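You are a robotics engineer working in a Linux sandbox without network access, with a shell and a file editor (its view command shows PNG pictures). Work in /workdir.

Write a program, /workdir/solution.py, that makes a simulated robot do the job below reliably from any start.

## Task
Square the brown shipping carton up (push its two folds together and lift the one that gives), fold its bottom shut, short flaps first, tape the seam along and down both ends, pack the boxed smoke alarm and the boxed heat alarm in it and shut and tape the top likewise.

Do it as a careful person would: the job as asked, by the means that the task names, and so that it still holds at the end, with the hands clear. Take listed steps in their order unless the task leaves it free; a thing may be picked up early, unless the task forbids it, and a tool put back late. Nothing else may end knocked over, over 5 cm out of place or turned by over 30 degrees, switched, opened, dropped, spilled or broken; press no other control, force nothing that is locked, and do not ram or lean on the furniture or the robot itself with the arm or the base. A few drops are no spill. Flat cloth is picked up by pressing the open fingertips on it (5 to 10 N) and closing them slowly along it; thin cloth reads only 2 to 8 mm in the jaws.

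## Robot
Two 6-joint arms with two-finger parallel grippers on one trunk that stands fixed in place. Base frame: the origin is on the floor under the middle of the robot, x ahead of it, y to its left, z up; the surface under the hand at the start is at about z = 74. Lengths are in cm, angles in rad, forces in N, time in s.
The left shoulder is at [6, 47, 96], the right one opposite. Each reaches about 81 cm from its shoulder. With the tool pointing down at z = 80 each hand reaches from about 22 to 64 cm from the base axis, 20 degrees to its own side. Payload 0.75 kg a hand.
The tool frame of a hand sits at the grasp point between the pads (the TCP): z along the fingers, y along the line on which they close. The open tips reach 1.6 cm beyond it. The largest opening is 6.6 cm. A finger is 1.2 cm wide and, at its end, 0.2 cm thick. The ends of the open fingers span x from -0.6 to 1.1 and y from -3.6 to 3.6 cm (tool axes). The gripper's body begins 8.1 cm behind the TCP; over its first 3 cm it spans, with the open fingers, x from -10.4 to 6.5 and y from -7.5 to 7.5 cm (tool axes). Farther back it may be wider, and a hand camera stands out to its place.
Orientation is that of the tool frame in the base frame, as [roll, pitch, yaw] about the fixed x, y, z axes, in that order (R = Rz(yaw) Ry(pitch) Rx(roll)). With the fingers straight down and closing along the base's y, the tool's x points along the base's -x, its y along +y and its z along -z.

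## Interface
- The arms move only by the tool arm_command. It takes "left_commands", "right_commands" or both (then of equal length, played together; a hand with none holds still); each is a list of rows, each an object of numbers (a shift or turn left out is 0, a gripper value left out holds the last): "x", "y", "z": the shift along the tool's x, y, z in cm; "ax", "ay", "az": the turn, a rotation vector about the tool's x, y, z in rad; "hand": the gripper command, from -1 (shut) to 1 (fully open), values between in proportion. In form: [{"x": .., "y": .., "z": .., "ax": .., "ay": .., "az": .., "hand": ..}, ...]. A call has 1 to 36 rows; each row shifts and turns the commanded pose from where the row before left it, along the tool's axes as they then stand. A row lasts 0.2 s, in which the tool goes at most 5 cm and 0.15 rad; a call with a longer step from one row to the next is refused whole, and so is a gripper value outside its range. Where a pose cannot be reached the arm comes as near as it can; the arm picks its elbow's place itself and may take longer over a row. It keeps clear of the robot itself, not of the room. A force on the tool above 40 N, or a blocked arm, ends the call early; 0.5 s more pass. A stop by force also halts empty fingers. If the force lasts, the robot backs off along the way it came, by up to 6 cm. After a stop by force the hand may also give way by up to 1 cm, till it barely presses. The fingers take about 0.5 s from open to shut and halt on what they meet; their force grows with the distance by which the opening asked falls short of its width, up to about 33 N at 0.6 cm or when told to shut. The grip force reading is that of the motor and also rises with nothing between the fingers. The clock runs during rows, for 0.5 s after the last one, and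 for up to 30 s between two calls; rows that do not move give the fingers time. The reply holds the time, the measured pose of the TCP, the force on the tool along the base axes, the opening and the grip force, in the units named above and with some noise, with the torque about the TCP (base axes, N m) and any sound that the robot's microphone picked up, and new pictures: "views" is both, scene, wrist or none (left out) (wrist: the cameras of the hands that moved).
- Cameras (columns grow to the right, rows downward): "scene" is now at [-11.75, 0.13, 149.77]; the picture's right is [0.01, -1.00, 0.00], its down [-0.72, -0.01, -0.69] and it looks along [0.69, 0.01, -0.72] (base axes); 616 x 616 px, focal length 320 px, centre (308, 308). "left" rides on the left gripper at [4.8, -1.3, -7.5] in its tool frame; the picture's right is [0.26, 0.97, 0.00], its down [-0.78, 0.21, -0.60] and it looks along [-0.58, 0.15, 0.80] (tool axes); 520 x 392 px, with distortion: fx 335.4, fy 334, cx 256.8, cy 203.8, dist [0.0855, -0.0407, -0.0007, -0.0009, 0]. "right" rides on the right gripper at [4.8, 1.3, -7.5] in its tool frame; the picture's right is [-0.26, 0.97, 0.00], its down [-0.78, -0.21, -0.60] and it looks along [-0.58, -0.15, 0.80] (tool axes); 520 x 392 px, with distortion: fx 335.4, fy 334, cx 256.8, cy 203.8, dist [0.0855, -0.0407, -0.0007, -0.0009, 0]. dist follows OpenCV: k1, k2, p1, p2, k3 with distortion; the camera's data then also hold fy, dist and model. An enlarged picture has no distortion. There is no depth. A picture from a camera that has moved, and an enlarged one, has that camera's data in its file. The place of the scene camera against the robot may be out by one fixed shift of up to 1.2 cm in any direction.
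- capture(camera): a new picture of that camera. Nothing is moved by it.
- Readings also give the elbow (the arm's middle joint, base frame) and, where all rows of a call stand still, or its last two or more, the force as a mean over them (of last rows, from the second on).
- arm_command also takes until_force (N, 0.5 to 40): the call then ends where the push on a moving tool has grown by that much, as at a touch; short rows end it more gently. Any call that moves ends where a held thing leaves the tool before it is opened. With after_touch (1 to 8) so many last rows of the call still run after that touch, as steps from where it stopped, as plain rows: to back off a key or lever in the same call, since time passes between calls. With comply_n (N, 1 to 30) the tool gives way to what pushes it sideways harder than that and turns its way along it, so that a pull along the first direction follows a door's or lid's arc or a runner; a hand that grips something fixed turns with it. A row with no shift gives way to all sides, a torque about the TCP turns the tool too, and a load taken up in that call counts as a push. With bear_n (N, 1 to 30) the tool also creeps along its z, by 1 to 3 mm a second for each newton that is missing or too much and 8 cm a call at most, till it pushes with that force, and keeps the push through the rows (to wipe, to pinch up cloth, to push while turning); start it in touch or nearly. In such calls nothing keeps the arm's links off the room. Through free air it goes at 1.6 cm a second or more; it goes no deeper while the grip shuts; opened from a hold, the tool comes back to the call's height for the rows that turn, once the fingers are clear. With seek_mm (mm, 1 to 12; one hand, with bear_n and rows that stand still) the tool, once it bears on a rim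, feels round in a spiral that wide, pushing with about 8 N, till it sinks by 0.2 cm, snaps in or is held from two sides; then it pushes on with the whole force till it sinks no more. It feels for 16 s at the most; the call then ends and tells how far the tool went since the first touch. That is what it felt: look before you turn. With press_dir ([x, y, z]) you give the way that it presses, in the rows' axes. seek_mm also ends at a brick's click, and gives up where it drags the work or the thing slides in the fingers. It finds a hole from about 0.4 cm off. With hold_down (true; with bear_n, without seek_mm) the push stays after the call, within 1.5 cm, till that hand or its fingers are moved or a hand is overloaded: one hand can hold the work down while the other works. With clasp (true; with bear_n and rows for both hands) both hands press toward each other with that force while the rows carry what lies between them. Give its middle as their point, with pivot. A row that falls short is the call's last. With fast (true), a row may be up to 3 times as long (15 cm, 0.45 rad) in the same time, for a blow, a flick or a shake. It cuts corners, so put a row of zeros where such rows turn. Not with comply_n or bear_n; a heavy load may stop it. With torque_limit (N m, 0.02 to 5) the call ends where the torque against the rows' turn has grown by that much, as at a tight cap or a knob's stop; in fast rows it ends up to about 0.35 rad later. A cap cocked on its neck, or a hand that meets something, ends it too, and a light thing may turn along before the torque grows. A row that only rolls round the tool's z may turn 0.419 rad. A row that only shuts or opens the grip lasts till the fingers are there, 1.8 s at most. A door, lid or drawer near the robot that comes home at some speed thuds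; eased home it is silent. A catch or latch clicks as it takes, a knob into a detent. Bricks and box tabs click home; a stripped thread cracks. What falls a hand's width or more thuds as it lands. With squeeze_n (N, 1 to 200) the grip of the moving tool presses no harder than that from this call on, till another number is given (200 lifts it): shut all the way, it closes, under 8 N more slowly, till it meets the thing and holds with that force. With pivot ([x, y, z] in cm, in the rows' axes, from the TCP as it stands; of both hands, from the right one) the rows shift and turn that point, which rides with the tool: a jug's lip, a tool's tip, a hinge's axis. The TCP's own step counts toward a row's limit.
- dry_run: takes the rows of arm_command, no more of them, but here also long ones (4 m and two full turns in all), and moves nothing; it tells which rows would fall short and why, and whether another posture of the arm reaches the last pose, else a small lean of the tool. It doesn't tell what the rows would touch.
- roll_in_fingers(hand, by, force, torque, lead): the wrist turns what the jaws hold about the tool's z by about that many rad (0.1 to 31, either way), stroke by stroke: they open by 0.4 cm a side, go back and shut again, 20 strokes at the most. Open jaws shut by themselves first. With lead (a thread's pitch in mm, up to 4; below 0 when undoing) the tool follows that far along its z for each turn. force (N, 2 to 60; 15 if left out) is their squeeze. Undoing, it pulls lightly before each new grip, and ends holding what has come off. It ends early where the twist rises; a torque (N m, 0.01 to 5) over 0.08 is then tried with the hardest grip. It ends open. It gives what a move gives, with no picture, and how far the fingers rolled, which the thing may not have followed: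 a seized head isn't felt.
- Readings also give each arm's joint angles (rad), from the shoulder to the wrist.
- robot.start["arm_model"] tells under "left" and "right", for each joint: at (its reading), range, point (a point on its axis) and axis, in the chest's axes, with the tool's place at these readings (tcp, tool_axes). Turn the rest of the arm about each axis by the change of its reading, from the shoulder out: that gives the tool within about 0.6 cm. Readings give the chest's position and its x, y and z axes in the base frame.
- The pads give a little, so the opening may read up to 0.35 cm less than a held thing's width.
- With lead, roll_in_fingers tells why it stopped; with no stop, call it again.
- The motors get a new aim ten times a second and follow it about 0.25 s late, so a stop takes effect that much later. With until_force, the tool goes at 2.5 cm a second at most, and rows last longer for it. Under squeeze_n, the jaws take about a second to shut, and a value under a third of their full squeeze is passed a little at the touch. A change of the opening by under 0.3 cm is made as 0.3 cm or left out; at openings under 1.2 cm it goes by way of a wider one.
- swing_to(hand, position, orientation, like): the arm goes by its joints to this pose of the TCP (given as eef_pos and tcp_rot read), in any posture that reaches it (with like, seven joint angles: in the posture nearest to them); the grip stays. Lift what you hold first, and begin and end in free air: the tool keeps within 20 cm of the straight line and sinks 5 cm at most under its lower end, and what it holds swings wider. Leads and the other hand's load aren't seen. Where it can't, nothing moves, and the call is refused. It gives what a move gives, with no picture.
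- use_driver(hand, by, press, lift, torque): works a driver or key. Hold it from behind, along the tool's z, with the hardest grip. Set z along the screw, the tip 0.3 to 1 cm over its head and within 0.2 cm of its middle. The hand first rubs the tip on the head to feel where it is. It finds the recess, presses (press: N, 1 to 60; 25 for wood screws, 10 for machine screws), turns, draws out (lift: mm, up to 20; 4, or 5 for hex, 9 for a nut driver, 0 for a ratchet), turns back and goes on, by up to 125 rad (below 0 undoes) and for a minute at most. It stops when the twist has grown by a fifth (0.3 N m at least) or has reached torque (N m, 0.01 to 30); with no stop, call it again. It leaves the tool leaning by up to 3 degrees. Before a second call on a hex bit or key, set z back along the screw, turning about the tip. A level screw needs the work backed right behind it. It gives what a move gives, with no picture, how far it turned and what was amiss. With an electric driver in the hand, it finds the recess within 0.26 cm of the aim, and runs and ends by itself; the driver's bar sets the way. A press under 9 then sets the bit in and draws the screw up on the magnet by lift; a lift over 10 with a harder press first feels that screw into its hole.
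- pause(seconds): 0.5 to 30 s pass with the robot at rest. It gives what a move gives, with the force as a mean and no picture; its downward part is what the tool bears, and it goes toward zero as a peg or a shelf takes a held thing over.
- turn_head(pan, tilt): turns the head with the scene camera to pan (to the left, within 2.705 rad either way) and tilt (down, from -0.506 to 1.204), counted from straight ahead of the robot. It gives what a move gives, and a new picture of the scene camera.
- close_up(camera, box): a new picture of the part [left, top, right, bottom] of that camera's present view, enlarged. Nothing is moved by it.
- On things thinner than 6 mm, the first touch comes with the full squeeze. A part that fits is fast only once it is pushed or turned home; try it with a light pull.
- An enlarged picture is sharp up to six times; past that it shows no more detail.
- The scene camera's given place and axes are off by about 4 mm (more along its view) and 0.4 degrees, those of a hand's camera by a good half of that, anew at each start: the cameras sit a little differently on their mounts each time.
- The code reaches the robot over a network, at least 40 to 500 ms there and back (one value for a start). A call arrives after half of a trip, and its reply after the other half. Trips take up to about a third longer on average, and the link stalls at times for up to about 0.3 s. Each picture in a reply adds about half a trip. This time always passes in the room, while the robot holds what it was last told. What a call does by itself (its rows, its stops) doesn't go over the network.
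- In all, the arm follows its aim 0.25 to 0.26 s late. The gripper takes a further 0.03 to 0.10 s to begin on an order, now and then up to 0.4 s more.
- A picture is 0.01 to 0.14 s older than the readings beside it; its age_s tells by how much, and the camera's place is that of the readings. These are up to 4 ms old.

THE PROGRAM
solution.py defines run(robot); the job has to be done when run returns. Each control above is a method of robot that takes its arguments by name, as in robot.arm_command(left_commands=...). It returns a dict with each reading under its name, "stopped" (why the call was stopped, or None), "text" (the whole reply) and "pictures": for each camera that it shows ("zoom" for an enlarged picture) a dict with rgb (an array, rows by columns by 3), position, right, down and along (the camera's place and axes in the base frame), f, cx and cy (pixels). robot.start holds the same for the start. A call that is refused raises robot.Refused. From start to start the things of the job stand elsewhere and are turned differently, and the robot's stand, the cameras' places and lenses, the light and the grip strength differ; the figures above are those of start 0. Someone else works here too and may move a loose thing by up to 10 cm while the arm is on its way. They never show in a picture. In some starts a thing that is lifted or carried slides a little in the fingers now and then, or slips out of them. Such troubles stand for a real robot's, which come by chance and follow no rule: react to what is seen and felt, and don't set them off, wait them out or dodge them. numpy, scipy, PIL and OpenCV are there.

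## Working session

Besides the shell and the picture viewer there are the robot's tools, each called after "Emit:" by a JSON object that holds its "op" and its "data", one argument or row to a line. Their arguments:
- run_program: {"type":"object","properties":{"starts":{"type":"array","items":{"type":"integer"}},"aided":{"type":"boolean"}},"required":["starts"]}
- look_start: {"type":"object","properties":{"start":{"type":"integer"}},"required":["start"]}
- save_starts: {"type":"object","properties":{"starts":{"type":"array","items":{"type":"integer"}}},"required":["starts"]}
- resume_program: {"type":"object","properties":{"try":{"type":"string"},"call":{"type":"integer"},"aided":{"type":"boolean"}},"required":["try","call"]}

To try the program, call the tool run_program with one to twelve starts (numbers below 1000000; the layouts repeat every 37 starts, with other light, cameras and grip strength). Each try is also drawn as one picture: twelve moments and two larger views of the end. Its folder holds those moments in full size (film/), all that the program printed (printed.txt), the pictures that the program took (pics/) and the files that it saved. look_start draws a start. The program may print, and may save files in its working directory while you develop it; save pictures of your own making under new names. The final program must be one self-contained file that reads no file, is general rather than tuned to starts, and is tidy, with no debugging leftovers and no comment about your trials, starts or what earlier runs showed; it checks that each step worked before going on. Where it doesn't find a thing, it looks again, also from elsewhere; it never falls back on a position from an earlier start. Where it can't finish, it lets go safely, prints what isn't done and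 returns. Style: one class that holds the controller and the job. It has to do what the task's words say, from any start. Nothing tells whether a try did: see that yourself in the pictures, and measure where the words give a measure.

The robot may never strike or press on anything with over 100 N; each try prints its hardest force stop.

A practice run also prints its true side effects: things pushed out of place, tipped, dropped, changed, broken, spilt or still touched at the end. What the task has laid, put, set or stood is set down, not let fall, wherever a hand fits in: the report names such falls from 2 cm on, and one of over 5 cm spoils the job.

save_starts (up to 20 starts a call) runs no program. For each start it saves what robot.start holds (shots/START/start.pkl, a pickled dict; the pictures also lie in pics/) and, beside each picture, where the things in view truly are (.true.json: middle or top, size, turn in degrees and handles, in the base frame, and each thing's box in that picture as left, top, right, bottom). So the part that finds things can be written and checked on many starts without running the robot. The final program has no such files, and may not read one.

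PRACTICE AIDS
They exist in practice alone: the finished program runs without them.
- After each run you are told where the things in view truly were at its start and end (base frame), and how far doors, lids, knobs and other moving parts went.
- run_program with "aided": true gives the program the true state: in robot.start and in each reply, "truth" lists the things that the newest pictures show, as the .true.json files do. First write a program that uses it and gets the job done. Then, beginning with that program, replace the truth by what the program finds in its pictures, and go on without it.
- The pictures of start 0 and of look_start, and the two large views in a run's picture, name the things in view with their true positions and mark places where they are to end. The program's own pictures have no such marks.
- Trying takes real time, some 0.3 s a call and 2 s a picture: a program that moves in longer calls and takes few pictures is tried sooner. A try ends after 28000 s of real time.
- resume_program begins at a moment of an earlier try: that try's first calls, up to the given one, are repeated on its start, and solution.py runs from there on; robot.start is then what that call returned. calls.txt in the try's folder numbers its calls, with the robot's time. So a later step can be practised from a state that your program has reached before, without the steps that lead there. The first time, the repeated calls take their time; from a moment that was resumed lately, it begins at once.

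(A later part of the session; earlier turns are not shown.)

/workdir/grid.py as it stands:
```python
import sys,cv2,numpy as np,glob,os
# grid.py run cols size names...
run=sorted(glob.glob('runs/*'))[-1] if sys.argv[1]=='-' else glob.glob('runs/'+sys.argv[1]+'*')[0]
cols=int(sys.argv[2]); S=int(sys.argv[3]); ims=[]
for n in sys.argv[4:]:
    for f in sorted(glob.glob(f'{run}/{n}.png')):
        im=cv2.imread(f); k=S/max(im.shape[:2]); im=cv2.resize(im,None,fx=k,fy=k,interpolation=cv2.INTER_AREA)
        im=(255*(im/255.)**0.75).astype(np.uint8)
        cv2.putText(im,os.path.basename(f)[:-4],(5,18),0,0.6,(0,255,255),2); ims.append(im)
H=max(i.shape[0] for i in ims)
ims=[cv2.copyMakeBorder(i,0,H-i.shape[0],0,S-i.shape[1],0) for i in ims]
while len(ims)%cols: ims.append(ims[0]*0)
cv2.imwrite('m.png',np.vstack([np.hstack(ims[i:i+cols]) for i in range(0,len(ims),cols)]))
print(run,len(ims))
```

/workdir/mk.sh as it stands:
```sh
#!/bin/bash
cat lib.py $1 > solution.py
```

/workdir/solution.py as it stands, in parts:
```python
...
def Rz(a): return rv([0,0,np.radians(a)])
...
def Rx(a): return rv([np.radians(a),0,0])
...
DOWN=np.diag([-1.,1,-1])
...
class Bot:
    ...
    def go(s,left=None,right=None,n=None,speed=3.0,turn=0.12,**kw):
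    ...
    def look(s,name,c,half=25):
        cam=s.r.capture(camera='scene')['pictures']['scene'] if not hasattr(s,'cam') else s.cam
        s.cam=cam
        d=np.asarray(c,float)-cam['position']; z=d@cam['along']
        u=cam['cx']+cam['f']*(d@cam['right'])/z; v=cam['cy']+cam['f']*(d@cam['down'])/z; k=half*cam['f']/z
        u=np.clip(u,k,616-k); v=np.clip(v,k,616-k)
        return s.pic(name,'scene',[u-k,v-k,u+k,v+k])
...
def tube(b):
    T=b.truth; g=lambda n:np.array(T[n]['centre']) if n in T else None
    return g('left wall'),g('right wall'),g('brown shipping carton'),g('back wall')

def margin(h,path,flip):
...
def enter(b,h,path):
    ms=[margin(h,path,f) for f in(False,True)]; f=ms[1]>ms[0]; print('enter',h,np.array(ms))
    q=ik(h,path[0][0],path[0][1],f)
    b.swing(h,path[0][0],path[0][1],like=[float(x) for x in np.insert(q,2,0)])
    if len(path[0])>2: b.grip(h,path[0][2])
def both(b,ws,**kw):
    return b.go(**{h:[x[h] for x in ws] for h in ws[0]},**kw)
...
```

Emit:
{"op": "resume_program", "data": {
  "try": "027_start15",
  "call": 95,
  "aided": true
}}

```text
start 15: the program ran to its end; ended at 210 s after 16 calls; force stops 0; side effects: none; picture: runs/028_start15/film.png
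truly, at the start (base frame, cm): brown shipping carton middle [42.2, -13.6, 74.2], turned -95.0 degrees; boxed smoke alarm middle [35.0, 18.5, 79.2], turned -89.0 degrees; brown shipping carton inside top [36.5, -13.0, 82.8], turned -95.0 degrees; boxed heat alarm middle [52.0, 17.8, 79.2], turned -13.0 degrees; brown shipping carton left bottom flap middle [32.3, -9.1, 74.9], turned to 0.0 degrees (shut 90.0, open 0.0); brown shipping carton front bottom flap middle [31.6, -12.5, 74.2], turned to 0.0 degrees (shut 90.0, open 0.0); brown shipping carton left wall middle [42.5, -10.1, 74.9], turned to 2.0 degrees (shut 90.0, open 0.0); brown shipping carton back bottom flap middle [30.0, -29.5, 75.2], turned to 0.0 degrees (shut 90.0, open 0.0); brown shipping carton back wall middle [40.6, -30.5, 75.2], turned to 178.0 degrees (shut 90.0, open 0.0); brown shipping carton left top flap middle [52.7, -11.0, 74.9], turned to 0.0 degrees (shut 90.0, open 0.0); brown shipping carton front top flap middle [52.8, -14.6, 74.2], turned to 0.0 degrees (shut 90.0, open 0.0); brown shipping carton back top flap middle [51.2, -31.5, 75.2], turned to 0.0 degrees (shut 90.0, open 0.0)
truly, at the end (base frame, cm): brown shipping carton middle [24.3, -16.0, 88.9], turned -95.0 degrees; boxed smoke alarm middle [30.8, 16.6, 76.6], turned -102.0 degrees; brown shipping carton inside top [33.0, -16.7, 94.6], turned -95.0 degrees; boxed heat alarm middle [52.0, 17.8, 79.2], turned -13.0 degrees; brown shipping carton right bottom flap middle [32.4, -24.7, 95.3], turned to 83.1 degrees (shut 90.0, open 0.0); brown shipping carton back bottom flap middle [41.1, -17.7, 99.5], turned to 6.7 degrees (shut 90.0, open 0.0); brown shipping carton right wall middle [32.0, -29.0, 88.9], turned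 to 89.0 degrees (shut 90.0, open 0.0); brown shipping carton front bottom flap middle [24.2, -16.0, 99.5], turned to -1.4 degrees (shut 90.0, open 0.0); brown shipping carton back wall middle [41.6, -17.7, 88.9], turned to 91.0 degrees (shut 90.0, open 0.0); brown shipping carton left bottom flap middle [33.6, -9.0, 95.3], turned to 83.2 degrees (shut 90.0, open 0.0); brown shipping carton right top flap middle [32.0, -29.0, 78.7], turned to -0.0 degrees (shut 90.0, open 0.0); brown shipping carton left wall middle [34.0, -4.7, 88.9], turned to 89.0 degrees (shut 90.0, open 0.0); brown shipping carton back top flap middle [41.7, -17.7, 78.3], turned to -1.1 degrees (shut 90.0, open 0.0); brown shipping carton front top flap middle [24.4, -16.0, 78.3], turned to 1.2 degrees (shut 90.0, open 0.0); red tape gun middle [42.4, -53.8, 76.9], turned 5.0 degrees; brown shipping carton left top flap middle [34.0, -4.7, 78.7], turned to 0.0 degrees (shut 90.0, open 0.0)
truly, parts that move: brown shipping carton left bottom flap turns from 90 (shut) to 0 (open) degrees: 0 at the start, 0 to 144.7 on the way, 83.2 at the end; brown shipping carton front bottom flap turns from 90 (shut) to 0 (open) degrees: 0 at the start, -3.9 to 0.1 on the way, -1.4 at the end; brown shipping carton left wall turns from 90 (shut) to 0 (open) degrees: 2 at the start, 2 to 89 on the way, 89 at the end; brown shipping carton back bottom flap turns from 90 (shut) to 0 (open) degrees: 0 at the start, -4.3 to 13.2 on the way, 6.7 at the end; brown shipping carton back wall turns from 90 (shut) to 0 (open) degrees: 178 at the start, 91 to 178 on the way, 91 at the end; brown shipping carton left top flap turns from 90 (shut) to 0 (open) degrees: 0 at the start, 0 to 0 on the way, 0 at the end; brown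 shipping carton front top flap turns from 90 (shut) to 0 (open) degrees: 0 at the start, -1.2 to 2.3 on the way, 1.2 at the end; brown shipping carton back top flap turns from 90 (shut) to 0 (open) degrees: 0 at the start, -1.1 to 4.2 on the way, -1.1 at the end
0 [27.5, -8.2, 88.9] -82.0 87.6 B [143.0, 143.1, -1.4, -1.4] T [0.0, -0.0, 0.6, 1.4] [-8.6, 11.8, -0.1] [-5.3, -4.2, 0.5]
1 [27.5, -8.2, 88.9] -82.0 87.7 B [83.3, 83.1, -1.4, -1.4] T [0.0, -0.0, 0.6, 1.4] [8.6, -9.0, 0.2] [9.9, 4.1, 0.0]
[np.float64(0.00852919726168988), np.float64(0.34478334029819413), -9, -9]
  TEXT left hand out of reach, approached as far as the arm can: row 4 (row 4: joint 6 at its end (1 is at the shoulder); short by 0.5 cm and 0.017 rad)
  STOP None
  TEXT left hand out of reach, approached as far as the arm can: row 1 (row 1: joint 6 at its end (1 is at the shoulder); short by 2.6 cm and 0.052 rad)
  TEXT right hand out of reach, approached as far as the arm can: row 1 (row 1: the arm is stretched; short by 0.6 cm and 0.017 rad)
  STOP None
2 [27.5, -8.2, 88.9] -82.0 87.7 B [83.3, 83.1, -1.4, -1.4] T [0.0, -0.0, 0.6, 1.4] [-3.5, 11.1, -4.8] [-6.4, -3.4, -1.7]
  TEXT left hand out of reach, approached as far as the arm can: row 1 (row 1: joint 6 at its end (1 is at the shoulder); short by 0.7 cm and 0.017 rad)
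  TEXT right hand out of reach, approached as far as the arm can: row 1 (row 1: the arm is stretched; short by 0.7 cm and 0.017 rad)
  STOP None
3 [27.5, -8.2, 88.9] -82.0 87.7 B [83.3, 83.1, -1.4, -1.4] T [0.0, -0.0, 0.6, 1.4] [-2.8, 11.4, -5.6] [2.9, 0.2, 2.0]
  TEXT left hand out of reach, approached as far as the arm can: row 2 (row 2: joint 6 at its end (1 is at the shoulder); short by 1.4 cm and 0.035 rad)
  STOP None
4 [27.4, -8.3, 88.9] -83.0 88.1 B [83.3, 83.1, -1.4, 3.9] T [0.0, -0.0, 1.1, 0.5] [-4.0, 10.7, -2.8] [15.5, 5.0, 12.3]
  TEXT left hand out of reach, approached as far as the arm can: row 2 (row 2: joint 6 at its end (1 is at the shoulder); short by 0.7 cm and 0.017 rad)
  STOP None
5 [24.3, -16.0, 88.9] -95.0 89.0 B [83.2, 83.1, -1.4, 6.7] T [0.0, -0.0, 1.2, -1.1] [5.3, -6.0, 2.4] [11.2, 2.5, 1.6]
```

```bash
cd /workdir; python3 grid.py - 3 400 'g?'; tail -1 runs/028*/calls.txt
```

```text
runs/028_start15 6
111 209.4 s close_up
```

View /workdir/m.png

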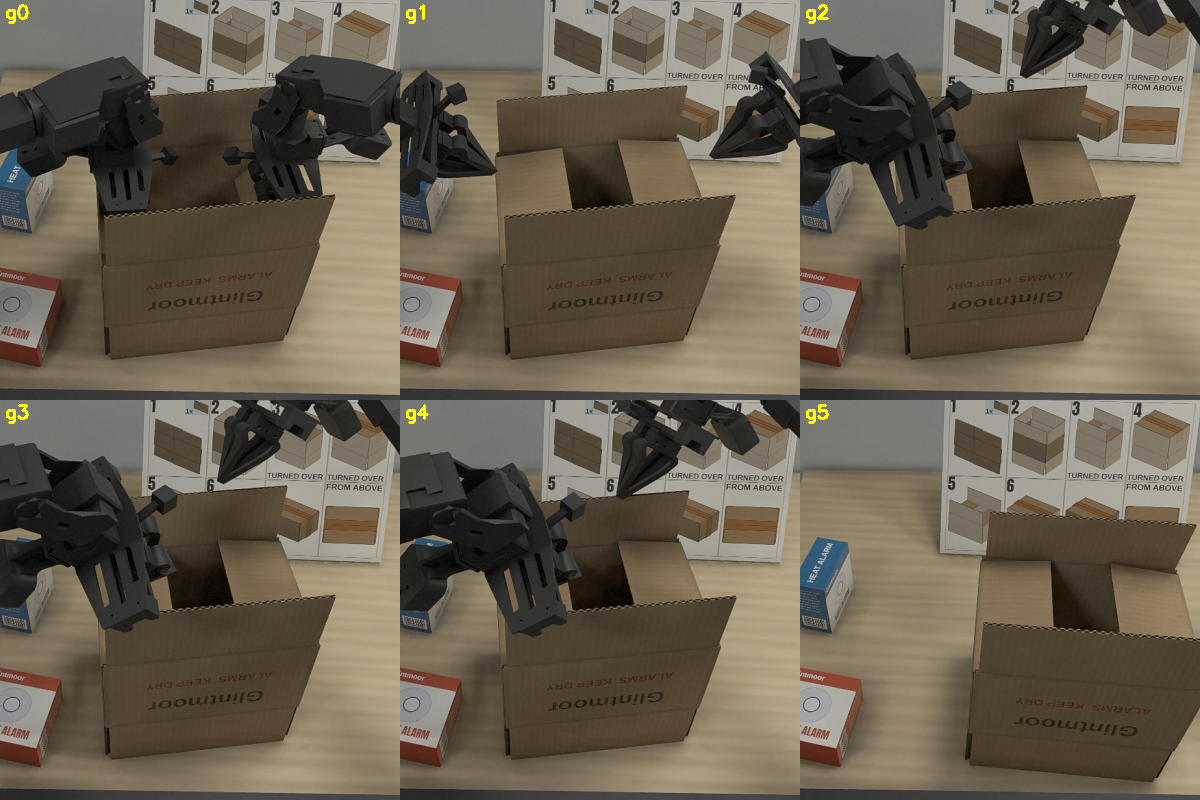

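```bash
cd /workdir; cat > e12.py <<'E'
c=np.array([32.95,-16.85,94.85]); K=Rz(-5.5); z=np.array([0,0,1.])
def longs(be,r=6.5,off=0):
    out={}; a=np.radians(be)
    for h,s in(('left',1),('right',-1)):
        n=-K[:,0]*s; N=n*np.cos(a)+z*np.sin(a)
        R=K@Rx(-s*42)@Rz(s*45)@DOWN
        p=c+[0,0,.35]+K[:,1]*s*2.0+n*8.67+r*(-n*np.sin(a)+z*np.cos(a))+N*(0.6+off)-R[:,2]*1.6
        out[h]=(p,R,-1)
    return out
ws=[longs(0,12,3)]+[longs(x) for x in range(0,91,10)]
print([margin(h,[w[h] for w in ws],f) for h in ws[0] for f in(0,1)])
def run(robot):
    b=Bot(robot)
    def rep(k,c=(33,-16,95),half=24):
        b.look('g%s'%k,c,half); T=b.truth; g=lambda n,k='now':T.get(n,{}).get(k)
        print(k,g('brown shipping carton','centre'),g('brown shipping carton','yaw'),g('left wall'),'B',[g(n+' bottom flap') for n in('left','right','front','back')],'T',[g(n+' top flap') for n in('left','right','front','back')],b.last['left_force'],b.last['right_force'])
    for h in('left','right'): enter(b,h,[w[h] for w in ws])
    b.go(**longs(0,6.5,2)); rep('2')
    both(b,[longs(x) for x in range(0,46,5)],speed=1.5); rep('3')
    both(b,[longs(x) for x in range(50,96,5)],speed=1.5); rep('4')
    both(b,[longs(x,7,1) for x in range(80,10,-10)],speed=1.5)
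    b.go(**longs(0,12,3))
    b.go(left=([30,15,108],None),right=([36,-40,108],None)); rep('5'); print(tube(b))
E
./mk.sh e12.py; python3 solution.py
```

```text
[np.float64(0.5009945365734256), np.float64(0.24752711752274115), np.float64(0.9497485423422338), np.float64(0.582748542342234)]
```

Emit:
{"op": "resume_program", "data": {
  "try": "028_start15",
  "call": 111,
  "aided": true
}}

```text
start 15: the program ran to its end; ended at 233 s after 15 calls; force stops 0; side effects: none; picture: runs/029_start15/film.png
truly, at the start (base frame, cm): brown shipping carton middle [42.2, -13.6, 74.2], turned -95.0 degrees; boxed smoke alarm middle [35.0, 18.5, 79.2], turned -89.0 degrees; brown shipping carton inside top [36.5, -13.0, 82.8], turned -95.0 degrees; boxed heat alarm middle [52.0, 17.8, 79.2], turned -13.0 degrees; brown shipping carton left bottom flap middle [32.3, -9.1, 74.9], turned to 0.0 degrees (shut 90.0, open 0.0); brown shipping carton front bottom flap middle [31.6, -12.5, 74.2], turned to 0.0 degrees (shut 90.0, open 0.0); brown shipping carton left wall middle [42.5, -10.1, 74.9], turned to 2.0 degrees (shut 90.0, open 0.0); brown shipping carton back bottom flap middle [30.0, -29.5, 75.2], turned to 0.0 degrees (shut 90.0, open 0.0); brown shipping carton back wall middle [40.6, -30.5, 75.2], turned to 178.0 degrees (shut 90.0, open 0.0); brown shipping carton left top flap middle [52.7, -11.0, 74.9], turned to 0.0 degrees (shut 90.0, open 0.0); brown shipping carton front top flap middle [52.8, -14.6, 74.2], turned to 0.0 degrees (shut 90.0, open 0.0); brown shipping carton back top flap middle [51.2, -31.5, 75.2], turned to 0.0 degrees (shut 90.0, open 0.0)
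truly, at the end (base frame, cm): brown shipping carton middle [31.3, -14.8, 88.9], turned -119.0 degrees; boxed smoke alarm middle [30.8, 16.6, 76.6], turned -102.0 degrees; boxed heat alarm middle [52.0, 17.8, 79.2], turned -13.0 degrees; brown shipping carton right bottom flap middle [35.1, -25.8, 95.1], turned to 86.4 degrees (shut 90.0, open 0.0); brown shipping carton right wall middle [33.0, -29.6, 88.9], turned to 90.6 degrees (shut 90.0, open 0.0); brown shipping carton back bottom flap middle [43.8, -21.5, 98.2], turned to 47.1 degrees (shut 90.0, open 0.0); brown shipping carton front bottom flap middle [32.3, -15.3, 99.4], turned to 15.2 degrees (shut 90.0, open 0.0); brown shipping carton back wall middle [46.6, -23.0, 88.9], turned to 89.4 degrees (shut 90.0, open 0.0); brown shipping carton right top flap middle [33.0, -29.5, 78.7], turned to -0.0 degrees (shut 90.0, open 0.0); brown shipping carton left bottom flap middle [42.8, -12.0, 95.0], turned to 87.7 degrees (shut 90.0, open 0.0); brown shipping carton left wall middle [44.9, -8.3, 88.9], turned to 90.6 degrees (shut 90.0, open 0.0); red tape gun middle [42.4, -53.8, 76.9], turned 5.0 degrees; brown shipping carton front top flap middle [31.2, -14.7, 78.3], turned to -1.5 degrees (shut 90.0, open 0.0); brown shipping carton left top flap middle [44.9, -8.3, 78.7], turned to 0.0 degrees (shut 90.0, open 0.0)
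truly, parts that move: brown shipping carton left bottom flap turns from 90 (shut) to 0 (open) degrees: 0 at the start, 0 to 143 on the way, 87.7 at the end; brown shipping carton front bottom flap turns from 90 (shut) to 0 (open) degrees: 0 at the start, -1.4 to 32.3 on the way, 15.2 at the end; brown shipping carton left wall turns from 90 (shut) to 0 (open) degrees: 2 at the start, 2 to 90.9 on the way, 90.6 at the end; brown shipping carton back bottom flap turns from 90 (shut) to 0 (open) degrees: 0 at the start, -1.4 to 90.3 on the way, 47.1 at the end; brown shipping carton back wall turns from 90 (shut) to 0 (open) degrees: 178 at the start, 89.1 to 178 on the way, 89.4 at the end; brown shipping carton left top flap turns from 90 (shut) to 0 (open) degrees: 0 at the start, 0 to 0 on the way, 0 at the end; brown shipping carton front top flap turns from 90 (shut) to 0 (open) degrees: 0 at the start, -3.1 to 4 on the way, -1.5 at the end; brown shipping carton back top flap turns from 90 (shut) to 0 (open) degrees: 0 at the start, -1.1 to 0 on the way, -1 at the end
[np.float64(0.5009945365734256), np.float64(0.24752711752274115), np.float64(0.9497485423422338), np.float64(0.582748542342234)]
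enter left [0.5  0.25]
enter right [0.95 0.58]
2 [24.4, -16.0, 88.9] -95.0 89.0 B [83.2, 83.1, -0.7, 6.7] T [0.0, -0.0, 1.1, None] [1.2, -1.5, 3.0] [4.3, 0.5, 3.1]
3 [23.8, -16.2, 88.9] -102.0 90.0 B [84.3, 83.9, 24.6, 25.9] T [0.0, -0.0, 4.0, None] [-14.9, 19.9, 4.5] [18.7, -2.9, 9.4]
4 [26.8, -16.1, 88.9] -106.0 90.9 B [90.0, 90.0, 32.3, 90.3] T [0.0, -0.0, -3.1, None] [-6.1, -2.7, 12.7] [4.8, -2.5, 10.8]
5 [31.3, -14.8, 88.9] -119.0 90.6 B [87.7, 86.4, 15.2, 47.1] T [0.0, -0.0, -1.5, None] [8.4, -6.3, 1.0] [9.1, -1.1, 1.4]
(array([44.9, -8.3, 88.9]), array([ 33. , -29.6,  88.9]), array([ 31.3, -14.8,  88.9]), array([ 46.6, -23. ,  88.9]))
```

```bash
cd /workdir; python3 grid.py - 4 400 'g?'; tail -1 runs/029*/calls.txt
```

```text
runs/029_start15 4
126 232.7 s close_up
```

View /workdir/m.png

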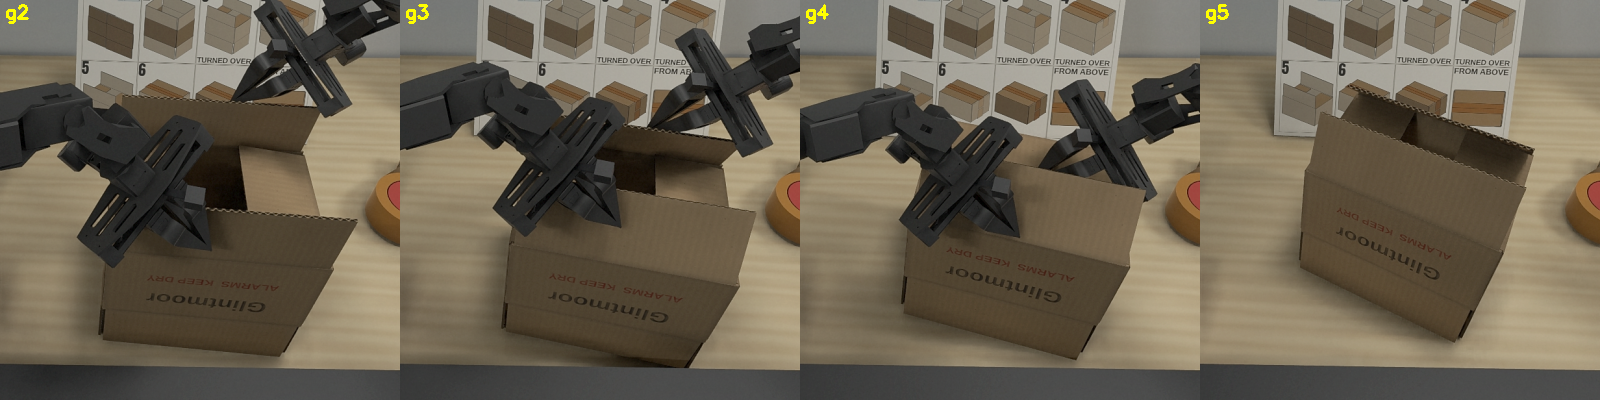

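```bash
cd /workdir
cat > e13.py <<'E'
c=np.array([38.95,-18.95,94.85]); K=Rz(-29); z=np.array([0,0,1.])
def longs(be,r=6.5,off=0):
    out={}; a=np.radians(be)
    for h,s in(('left',1),('right',-1)):
        n=-K[:,0]*s; N=n*np.cos(a)+z*np.sin(a)
        R=Rz(20*(s>0))@K@Rx(-s*48)@Rz(s*45)@DOWN
        p=c+[0,0,.35]+K[:,1]*s*1.0+n*8.67+r*(-n*np.sin(a)+z*np.cos(a))+N*(0.6+off)-R[:,2]*1.6
        out[h]=(p,R,-1)
    return out
ws=[longs(20,12,3)]+[longs(x) for x in range(10,91,10)]
print([margin(h,[w[h] for w in ws],f) for h in ws[0] for f in(0,1)])
def run(robot):
    b=Bot(robot)
    def rep(k,c=(38,-18,95),half=24):
        b.look('g%s'%k,c,half); T=b.truth; g=lambda n,k='now':T.get(n,{}).get(k)
        print(k,g('brown shipping carton','centre'),g('brown shipping carton','yaw'),g('left wall'),'B',[g(n+' bottom flap') for n in('left','right','front','back')],b.last['left_force'],b.last['right_force'])
    for h in('left','right'): enter(b,h,[w[h] for w in ws])
    b.go(**longs(10,6.5,1)); rep('0')
    for k,t in enumerate((0.5,5,30)):
        both(b,[longs(x) for x in range(15,96,5)],speed=1.5); robot.pause(seconds=t); rep('%da'%k)
        both(b,[longs(x,6.5,1) for x in range(80,20,-10)],speed=1.5); rep('%db'%k)
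    robot.pause(seconds=30); rep('3')
    b.go(**longs(20,12,3))
    b.go(left=([30,15,108],None),right=([36,-40,108],None)); rep('5'); print(tube(b))
E
./mk.sh e13.py; python3 solution.py
```

```text
[-9, -9, np.float64(0.9004124642537183), np.float64(0.6391521370530904)]
```

```bash
cd /workdir; cat > e13.py <<'E'
c=np.array([36.1,-7.3,94.85]); K=Rz(7.5); z=np.array([0,0,1.])
def hands(be,r=6,off=0):
    out={}; a=np.radians(be)
    for h,s in(('left',1),('right',-1)):
        t=np.interp(be,[0,90,135,160],[45,30,12,5])
        R=K@Rx(-s*t)@Rz(s*90)@DOWN; n=K[:,1]*s
        N=n*np.cos(a)+z*np.sin(a)
        p=c+n*12.17+r*(-n*np.sin(a)+z*np.cos(a))+N*(0.18+off+0.6*abs(N@R[:,0]))-R[:,2]*1.6
        out[h]=(p,R,-1)
    return out
def longs(be,r=6.5,off=0):
    out={}; a=np.radians(be)
    for h,s in(('left',1),('right',-1)):
        n=-K[:,0]*s; N=n*np.cos(a)+z*np.sin(a)
        R=K@Rx(-s*45)@Rz(s*45)@DOWN
        p=c+[0,0,.35]+K[:,1]*s*np.interp(be,[40,80],[0,1.5])+n*8.67+r*(-n*np.sin(a)+z*np.cos(a))+N*(0.6+off)-R[:,2]*1.6
        out[h]=(p,R,-1)
    return out
ws=[longs(0,12,3)]+[longs(x) for x in range(0,91,10)]
print([margin(h,[w[h] for w in ws],f) for h in ws[0] for f in(0,1)])
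def run(robot):
    b=Bot(robot)
    def rep(k,c=(36,-8,95),half=24):
        b.look('g%s'%k,c,half); T=b.truth; g=lambda n,k='now':T.get(n,{}).get(k)
        print(k,g('brown shipping carton','centre'),g('brown shipping carton','yaw'),g('left wall'),'B',[g(n+' bottom flap') for n in('left','right','front','back')],b.last['left_force'],b.last['right_force'])
    for k,t in enumerate((4,20)):
        both(b,[hands(x,5.8) for x in range(0,150,5)],speed=1.5); robot.pause(seconds=t); rep('s%da'%k)
        both(b,[hands(x) for x in range(140,-6,-10)],speed=1.5); rep('s%db'%k)
    b.go(**{h:(b.cmd[h][0]+[0,0,7],None) for h in b.cmd})
    for h in('left','right'): enter(b,h,[w[h] for w in ws])
    b.go(**longs(0,6.5,1.5)); rep('0')
    for k,t in enumerate((0.5,5,30)):
        both(b,[longs(x) for x in range(0 if k==0 else 30,96,5)],speed=1.5); robot.pause(seconds=t); rep('%da'%k)
        both(b,[longs(x,6.5,1) for x in range(80,20,-10)],speed=1.5); rep('%db'%k)
    robot.pause(seconds=30); rep('3')
    b.go(**longs(20,12,3))
    b.go(left=([30,15,108],None),right=([36,-40,108],None)); rep('5'); print(tube(b))
E
./mk.sh e13.py; python3 solution.py
```

```text
[np.float64(0.8045709165230721), np.float64(0.1539012340902275), np.float64(0.6216234906452565), np.float64(0.4162290731805096)]
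```

Emit:
{"op": "resume_program", "data": {
  "try": "027_start15",
  "call": 95,
  "aided": true
}}

```text
start 15: the program ran to its end; ended at 341 s after 38 calls; force stops 4, the hardest at 40 N; side effects: none; picture: runs/030_start15/film.png
truly, at the start (base frame, cm): brown shipping carton middle [42.2, -13.6, 74.2], turned -95.0 degrees; boxed smoke alarm middle [35.0, 18.5, 79.2], turned -89.0 degrees; brown shipping carton inside top [36.5, -13.0, 82.8], turned -95.0 degrees; boxed heat alarm middle [52.0, 17.8, 79.2], turned -13.0 degrees; brown shipping carton left bottom flap middle [32.3, -9.1, 74.9], turned to 0.0 degrees (shut 90.0, open 0.0); brown shipping carton front bottom flap middle [31.6, -12.5, 74.2], turned to 0.0 degrees (shut 90.0, open 0.0); brown shipping carton left wall middle [42.5, -10.1, 74.9], turned to 2.0 degrees (shut 90.0, open 0.0); brown shipping carton back bottom flap middle [30.0, -29.5, 75.2], turned to 0.0 degrees (shut 90.0, open 0.0); brown shipping carton back wall middle [40.6, -30.5, 75.2], turned to 178.0 degrees (shut 90.0, open 0.0); brown shipping carton left top flap middle [52.7, -11.0, 74.9], turned to 0.0 degrees (shut 90.0, open 0.0); brown shipping carton front top flap middle [52.8, -14.6, 74.2], turned to 0.0 degrees (shut 90.0, open 0.0); brown shipping carton back top flap middle [51.2, -31.5, 75.2], turned to 0.0 degrees (shut 90.0, open 0.0)
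truly, at the end (base frame, cm): brown shipping carton middle [27.5, -2.6, 88.9], turned -123.0 degrees; boxed smoke alarm middle [30.8, 16.6, 76.6], turned -102.0 degrees; brown shipping carton inside top [34.7, -7.3, 94.6], turned -123.0 degrees; boxed heat alarm middle [52.0, 17.8, 79.2], turned -13.0 degrees; brown shipping carton front bottom flap middle [27.8, -2.9, 99.5], turned to 6.2 degrees (shut 90.0, open 0.0); brown shipping carton left bottom flap middle [38.9, -0.7, 95.7], turned to 78.3 degrees (shut 90.0, open 0.0); brown shipping carton left wall middle [41.3, 2.8, 88.9], turned to 88.8 degrees (shut 90.0, open 0.0); brown shipping carton right bottom flap middle [30.4, -14.2, 95.6], turned to 79.1 degrees (shut 90.0, open 0.0); brown shipping carton back bottom flap middle [41.4, -12.0, 99.5], turned to 6.7 degrees (shut 90.0, open 0.0); brown shipping carton right wall middle [28.0, -17.7, 88.9], turned to 88.8 degrees (shut 90.0, open 0.0); brown shipping carton left top flap middle [41.3, 2.8, 78.6], turned to -0.6 degrees (shut 90.0, open 0.0); brown shipping carton back wall middle [41.9, -12.3, 88.9], turned to 91.2 degrees (shut 90.0, open 0.0); red tape gun middle [42.4, -53.8, 76.9], turned 5.0 degrees; brown shipping carton front top flap middle [27.8, -2.8, 78.3], turned to 5.4 degrees (shut 90.0, open 0.0); brown shipping carton right top flap middle [28.1, -17.6, 78.6], turned to 1.1 degrees (shut 90.0, open 0.0); brown shipping carton back top flap middle [41.8, -12.3, 78.3], turned to 1.3 degrees (shut 90.0, open 0.0)
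truly, parts that move: brown shipping carton left bottom flap turns from 90 (shut) to 0 (open) degrees: 0 at the start, 0 to 133.6 on the way, 78.3 at the end; brown shipping carton front bottom flap turns from 90 (shut) to 0 (open) degrees: 0 at the start, -1.4 to 17.4 on the way, 6.2 at the end; brown shipping carton left wall turns from 90 (shut) to 0 (open) degrees: 2 at the start, 2 to 90 on the way, 88.8 at the end; brown shipping carton back bottom flap turns from 90 (shut) to 0 (open) degrees: 0 at the start, -1.4 to 18.1 on the way, 6.7 at the end; brown shipping carton back wall turns from 90 (shut) to 0 (open) degrees: 178 at the start, 90 to 178 on the way, 91.2 at the end; brown shipping carton left top flap turns from 90 (shut) to 0 (open) degrees: 0 at the start, -0.8 to 0 on the way, -0.6 at the end; brown shipping carton front top flap turns from 90 (shut) to 0 (open) degrees: 0 at the start, 0 to 16.8 on the way, 5.4 at the end; brown shipping carton back top flap turns from 90 (shut) to 0 (open) degrees: 0 at the start, 0 to 1.3 on the way, 1.3 at the end
[np.float64(0.8045709165230721), np.float64(0.1539012340902275), np.float64(0.6216234906452565), np.float64(0.4162290731805096)]
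s0a [27.5, -8.2, 88.9] -83.0 87.7 B [133.5, 133.2, -1.4, -1.4] [-7.8, 10.6, 0.4] [-5.7, -4.6, 0.6]
s0b [27.5, -8.2, 88.9] -83.0 87.7 B [79.0, 78.0, -1.4, -1.4] [9.0, -9.2, 1.5] [8.5, 3.7, -0.8]
s1a [27.6, -8.1, 88.9] -82.0 87.5 B [133.3, 134.9, -1.4, -1.4] [-6.5, 8.4, 0.0] [-4.6, -2.8, 1.3]
s1b [27.6, -8.1, 88.9] -82.0 87.7 B [79.0, 79.7, -1.4, -1.4] [9.8, -7.8, -0.4] [10.2, 4.7, -0.7]
enter left [0.8  0.15]
enter right [0.62 0.42]
0 [27.4, -8.2, 88.9] -83.0 88.2 B [78.9, 79.8, 1.1, 3.6] [-0.9, -0.6, 5.8] [13.1, 7.0, 8.2]
  STOP stopped in row 17 (right hand): the force on the tool passed its limit at 40 N (the readings are from after the stop); the commanded pose is now the measured one
0a [26.5, -9.6, 88.6] -94.0 89.9 B [78.9, 79.7, 10.3, 12.2] [-3.9, 3.3, -0.5] [-4.9, -2.9, 0.5]
  STOP stopped in row 6 (right hand): the force on the tool passed its limit at 40 N (the readings are from after the stop); the commanded pose is now the measured one
0b [26.1, -9.7, 88.5] -95.0 89.8 B [79.2, 80.0, 10.3, 13.4] [-0.7, -2.3, 2.1] [0.4, -0.6, 1.4]
  STOP stopped in row 14 (right hand): the force on the tool passed its limit at 40 N (the readings are from after the stop); the commanded pose is now the measured one
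1a [26.3, -9.0, 88.7] -96.0 89.8 B [78.9, 80.0, 9.7, 13.1] [-3.6, 4.5, -1.4] [-5.6, -3.4, -2.1]
1b [27.9, -7.8, 88.9] -95.0 89.9 B [79.7, 80.0, 14.0, 14.0] [-2.7, -0.5, 0.0] [-2.4, -11.5, -1.8]
  STOP stopped in row 11 (right hand): the force on the tool passed its limit at 40 N (the readings are from after the stop); the commanded pose is now the measured one
2a [26.7, -8.7, 88.7] -97.0 89.9 B [80.0, 80.6, 9.9, 14.5] [-4.7, 6.3, -0.3] [-4.9, -3.4, -1.6]
2b [27.7, -7.7, 88.8] -95.0 89.9 B [80.8, 80.9, 15.7, 15.7] [-2.6, -2.2, -0.2] [-3.7, -9.9, -2.8]
3 [27.5, -7.5, 88.8] -93.0 90.0 B [82.2, 82.0, 17.4, 18.1] [-2.6, -2.2, -0.2] [-3.7, -9.9, -2.8]
5 [27.5, -2.6, 88.9] -123.0 88.8 B [78.3, 79.1, 6.2, 6.7] [6.2, -7.1, 0.9] [9.9, -1.5, 1.5]
(array([41.3,  2.8, 88.9]), array([ 28. , -17.7,  88.9]), array([27.5, -2.6, 88.9]), array([ 41.9, -12.3,  88.9]))
```

```bash
cd /workdir; python3 grid.py - 4 400 g0 g0a g0b g2b; tail -1 runs/030*/calls.txt;  cut -c1-180 runs/030*/printed.txt
```

```text
runs/030_start15 4
133 340.9 s close_up
[np.float64(0.8045709165230721), np.float64(0.1539012340902275), np.float64(0.6216234906452565), np.float64(0.4162290731805096)]
s0a [27.5, -8.2, 88.9] -83.0 87.7 B [133.5, 133.2, -1.4, -1.4] [-7.8, 10.6, 0.4] [-5.7, -4.6, 0.6]
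s0b [27.5, -8.2, 88.9] -83.0 87.7 B [79.0, 78.0, -1.4, -1.4] [9.0, -9.2, 1.5] [8.5, 3.7, -0.8]
s1a [27.6, -8.1, 88.9] -82.0 87.5 B [133.3, 134.9, -1.4, -1.4] [-6.5, 8.4, 0.0] [-4.6, -2.8, 1.3]
s1b [27.6, -8.1, 88.9] -82.0 87.7 B [79.0, 79.7, -1.4, -1.4] [9.8, -7.8, -0.4] [10.2, 4.7, -0.7]
enter left [0.8  0.15]
enter right [0.62 0.42]
0 [27.4, -8.2, 88.9] -83.0 88.2 B [78.9, 79.8, 1.1, 3.6] [-0.9, -0.6, 5.8] [13.1, 7.0, 8.2]
  STOP stopped in row 17 (right hand): the force on the tool passed its limit at 40 N (the readings are from after the stop); the commanded pose is now the measured one
0a [26.5, -9.6, 88.6] -94.0 89.9 B [78.9, 79.7, 10.3, 12.2] [-3.9, 3.3, -0.5] [-4.9, -2.9, 0.5]
  STOP stopped in row 6 (right hand): the force on the tool passed its limit at 40 N (the readings are from after the stop); the commanded pose is now the measured one
0b [26.1, -9.7, 88.5] -95.0 89.8 B [79.2, 80.0, 10.3, 13.4] [-0.7, -2.3, 2.1] [0.4, -0.6, 1.4]
  STOP stopped in row 14 (right hand): the force on the tool passed its limit at 40 N (the readings are from after the stop); the commanded pose is now the measured one
1a [26.3, -9.0, 88.7] -96.0 89.8 B [78.9, 80.0, 9.7, 13.1] [-3.6, 4.5, -1.4] [-5.6, -3.4, -2.1]
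1b [27.9, -7.8, 88.9] -95.0 89.9 B [79.7, 80.0, 14.0, 14.0] [-2.7, -0.5, 0.0] [-2.4, -11.5, -1.8]
  STOP stopped in row 11 (right hand): the force on the tool passed its limit at 40 N (the readings are from after the stop); the commanded pose is now the measured one
2a [26.7, -8.7, 88.7] -97.0 89.9 B [80.0, 80.6, 9.9, 14.5] [-4.7, 6.3, -0.3] [-4.9, -3.4, -1.6]
2b [27.7, -7.7, 88.8] -95.0 89.9 B [80.8, 80.9, 15.7, 15.7] [-2.6, -2.2, -0.2] [-3.7, -9.9, -2.8]
3 [27.5, -7.5, 88.8] -93.0 90.0 B [82.2, 82.0, 17.4, 18.1] [-2.6, -2.2, -0.2] [-3.7, -9.9, -2.8]
5 [27.5, -2.6, 88.9] -123.0 88.8 B [78.3, 79.1, 6.2, 6.7] [6.2, -7.1, 0.9] [9.9, -1.5, 1.5]
(array([41.3,  2.8, 88.9]), array([ 28. , -17.7,  88.9]), array([27.5, -2.6, 88.9]), array([ 41.9, -12.3,  88.9]))
```

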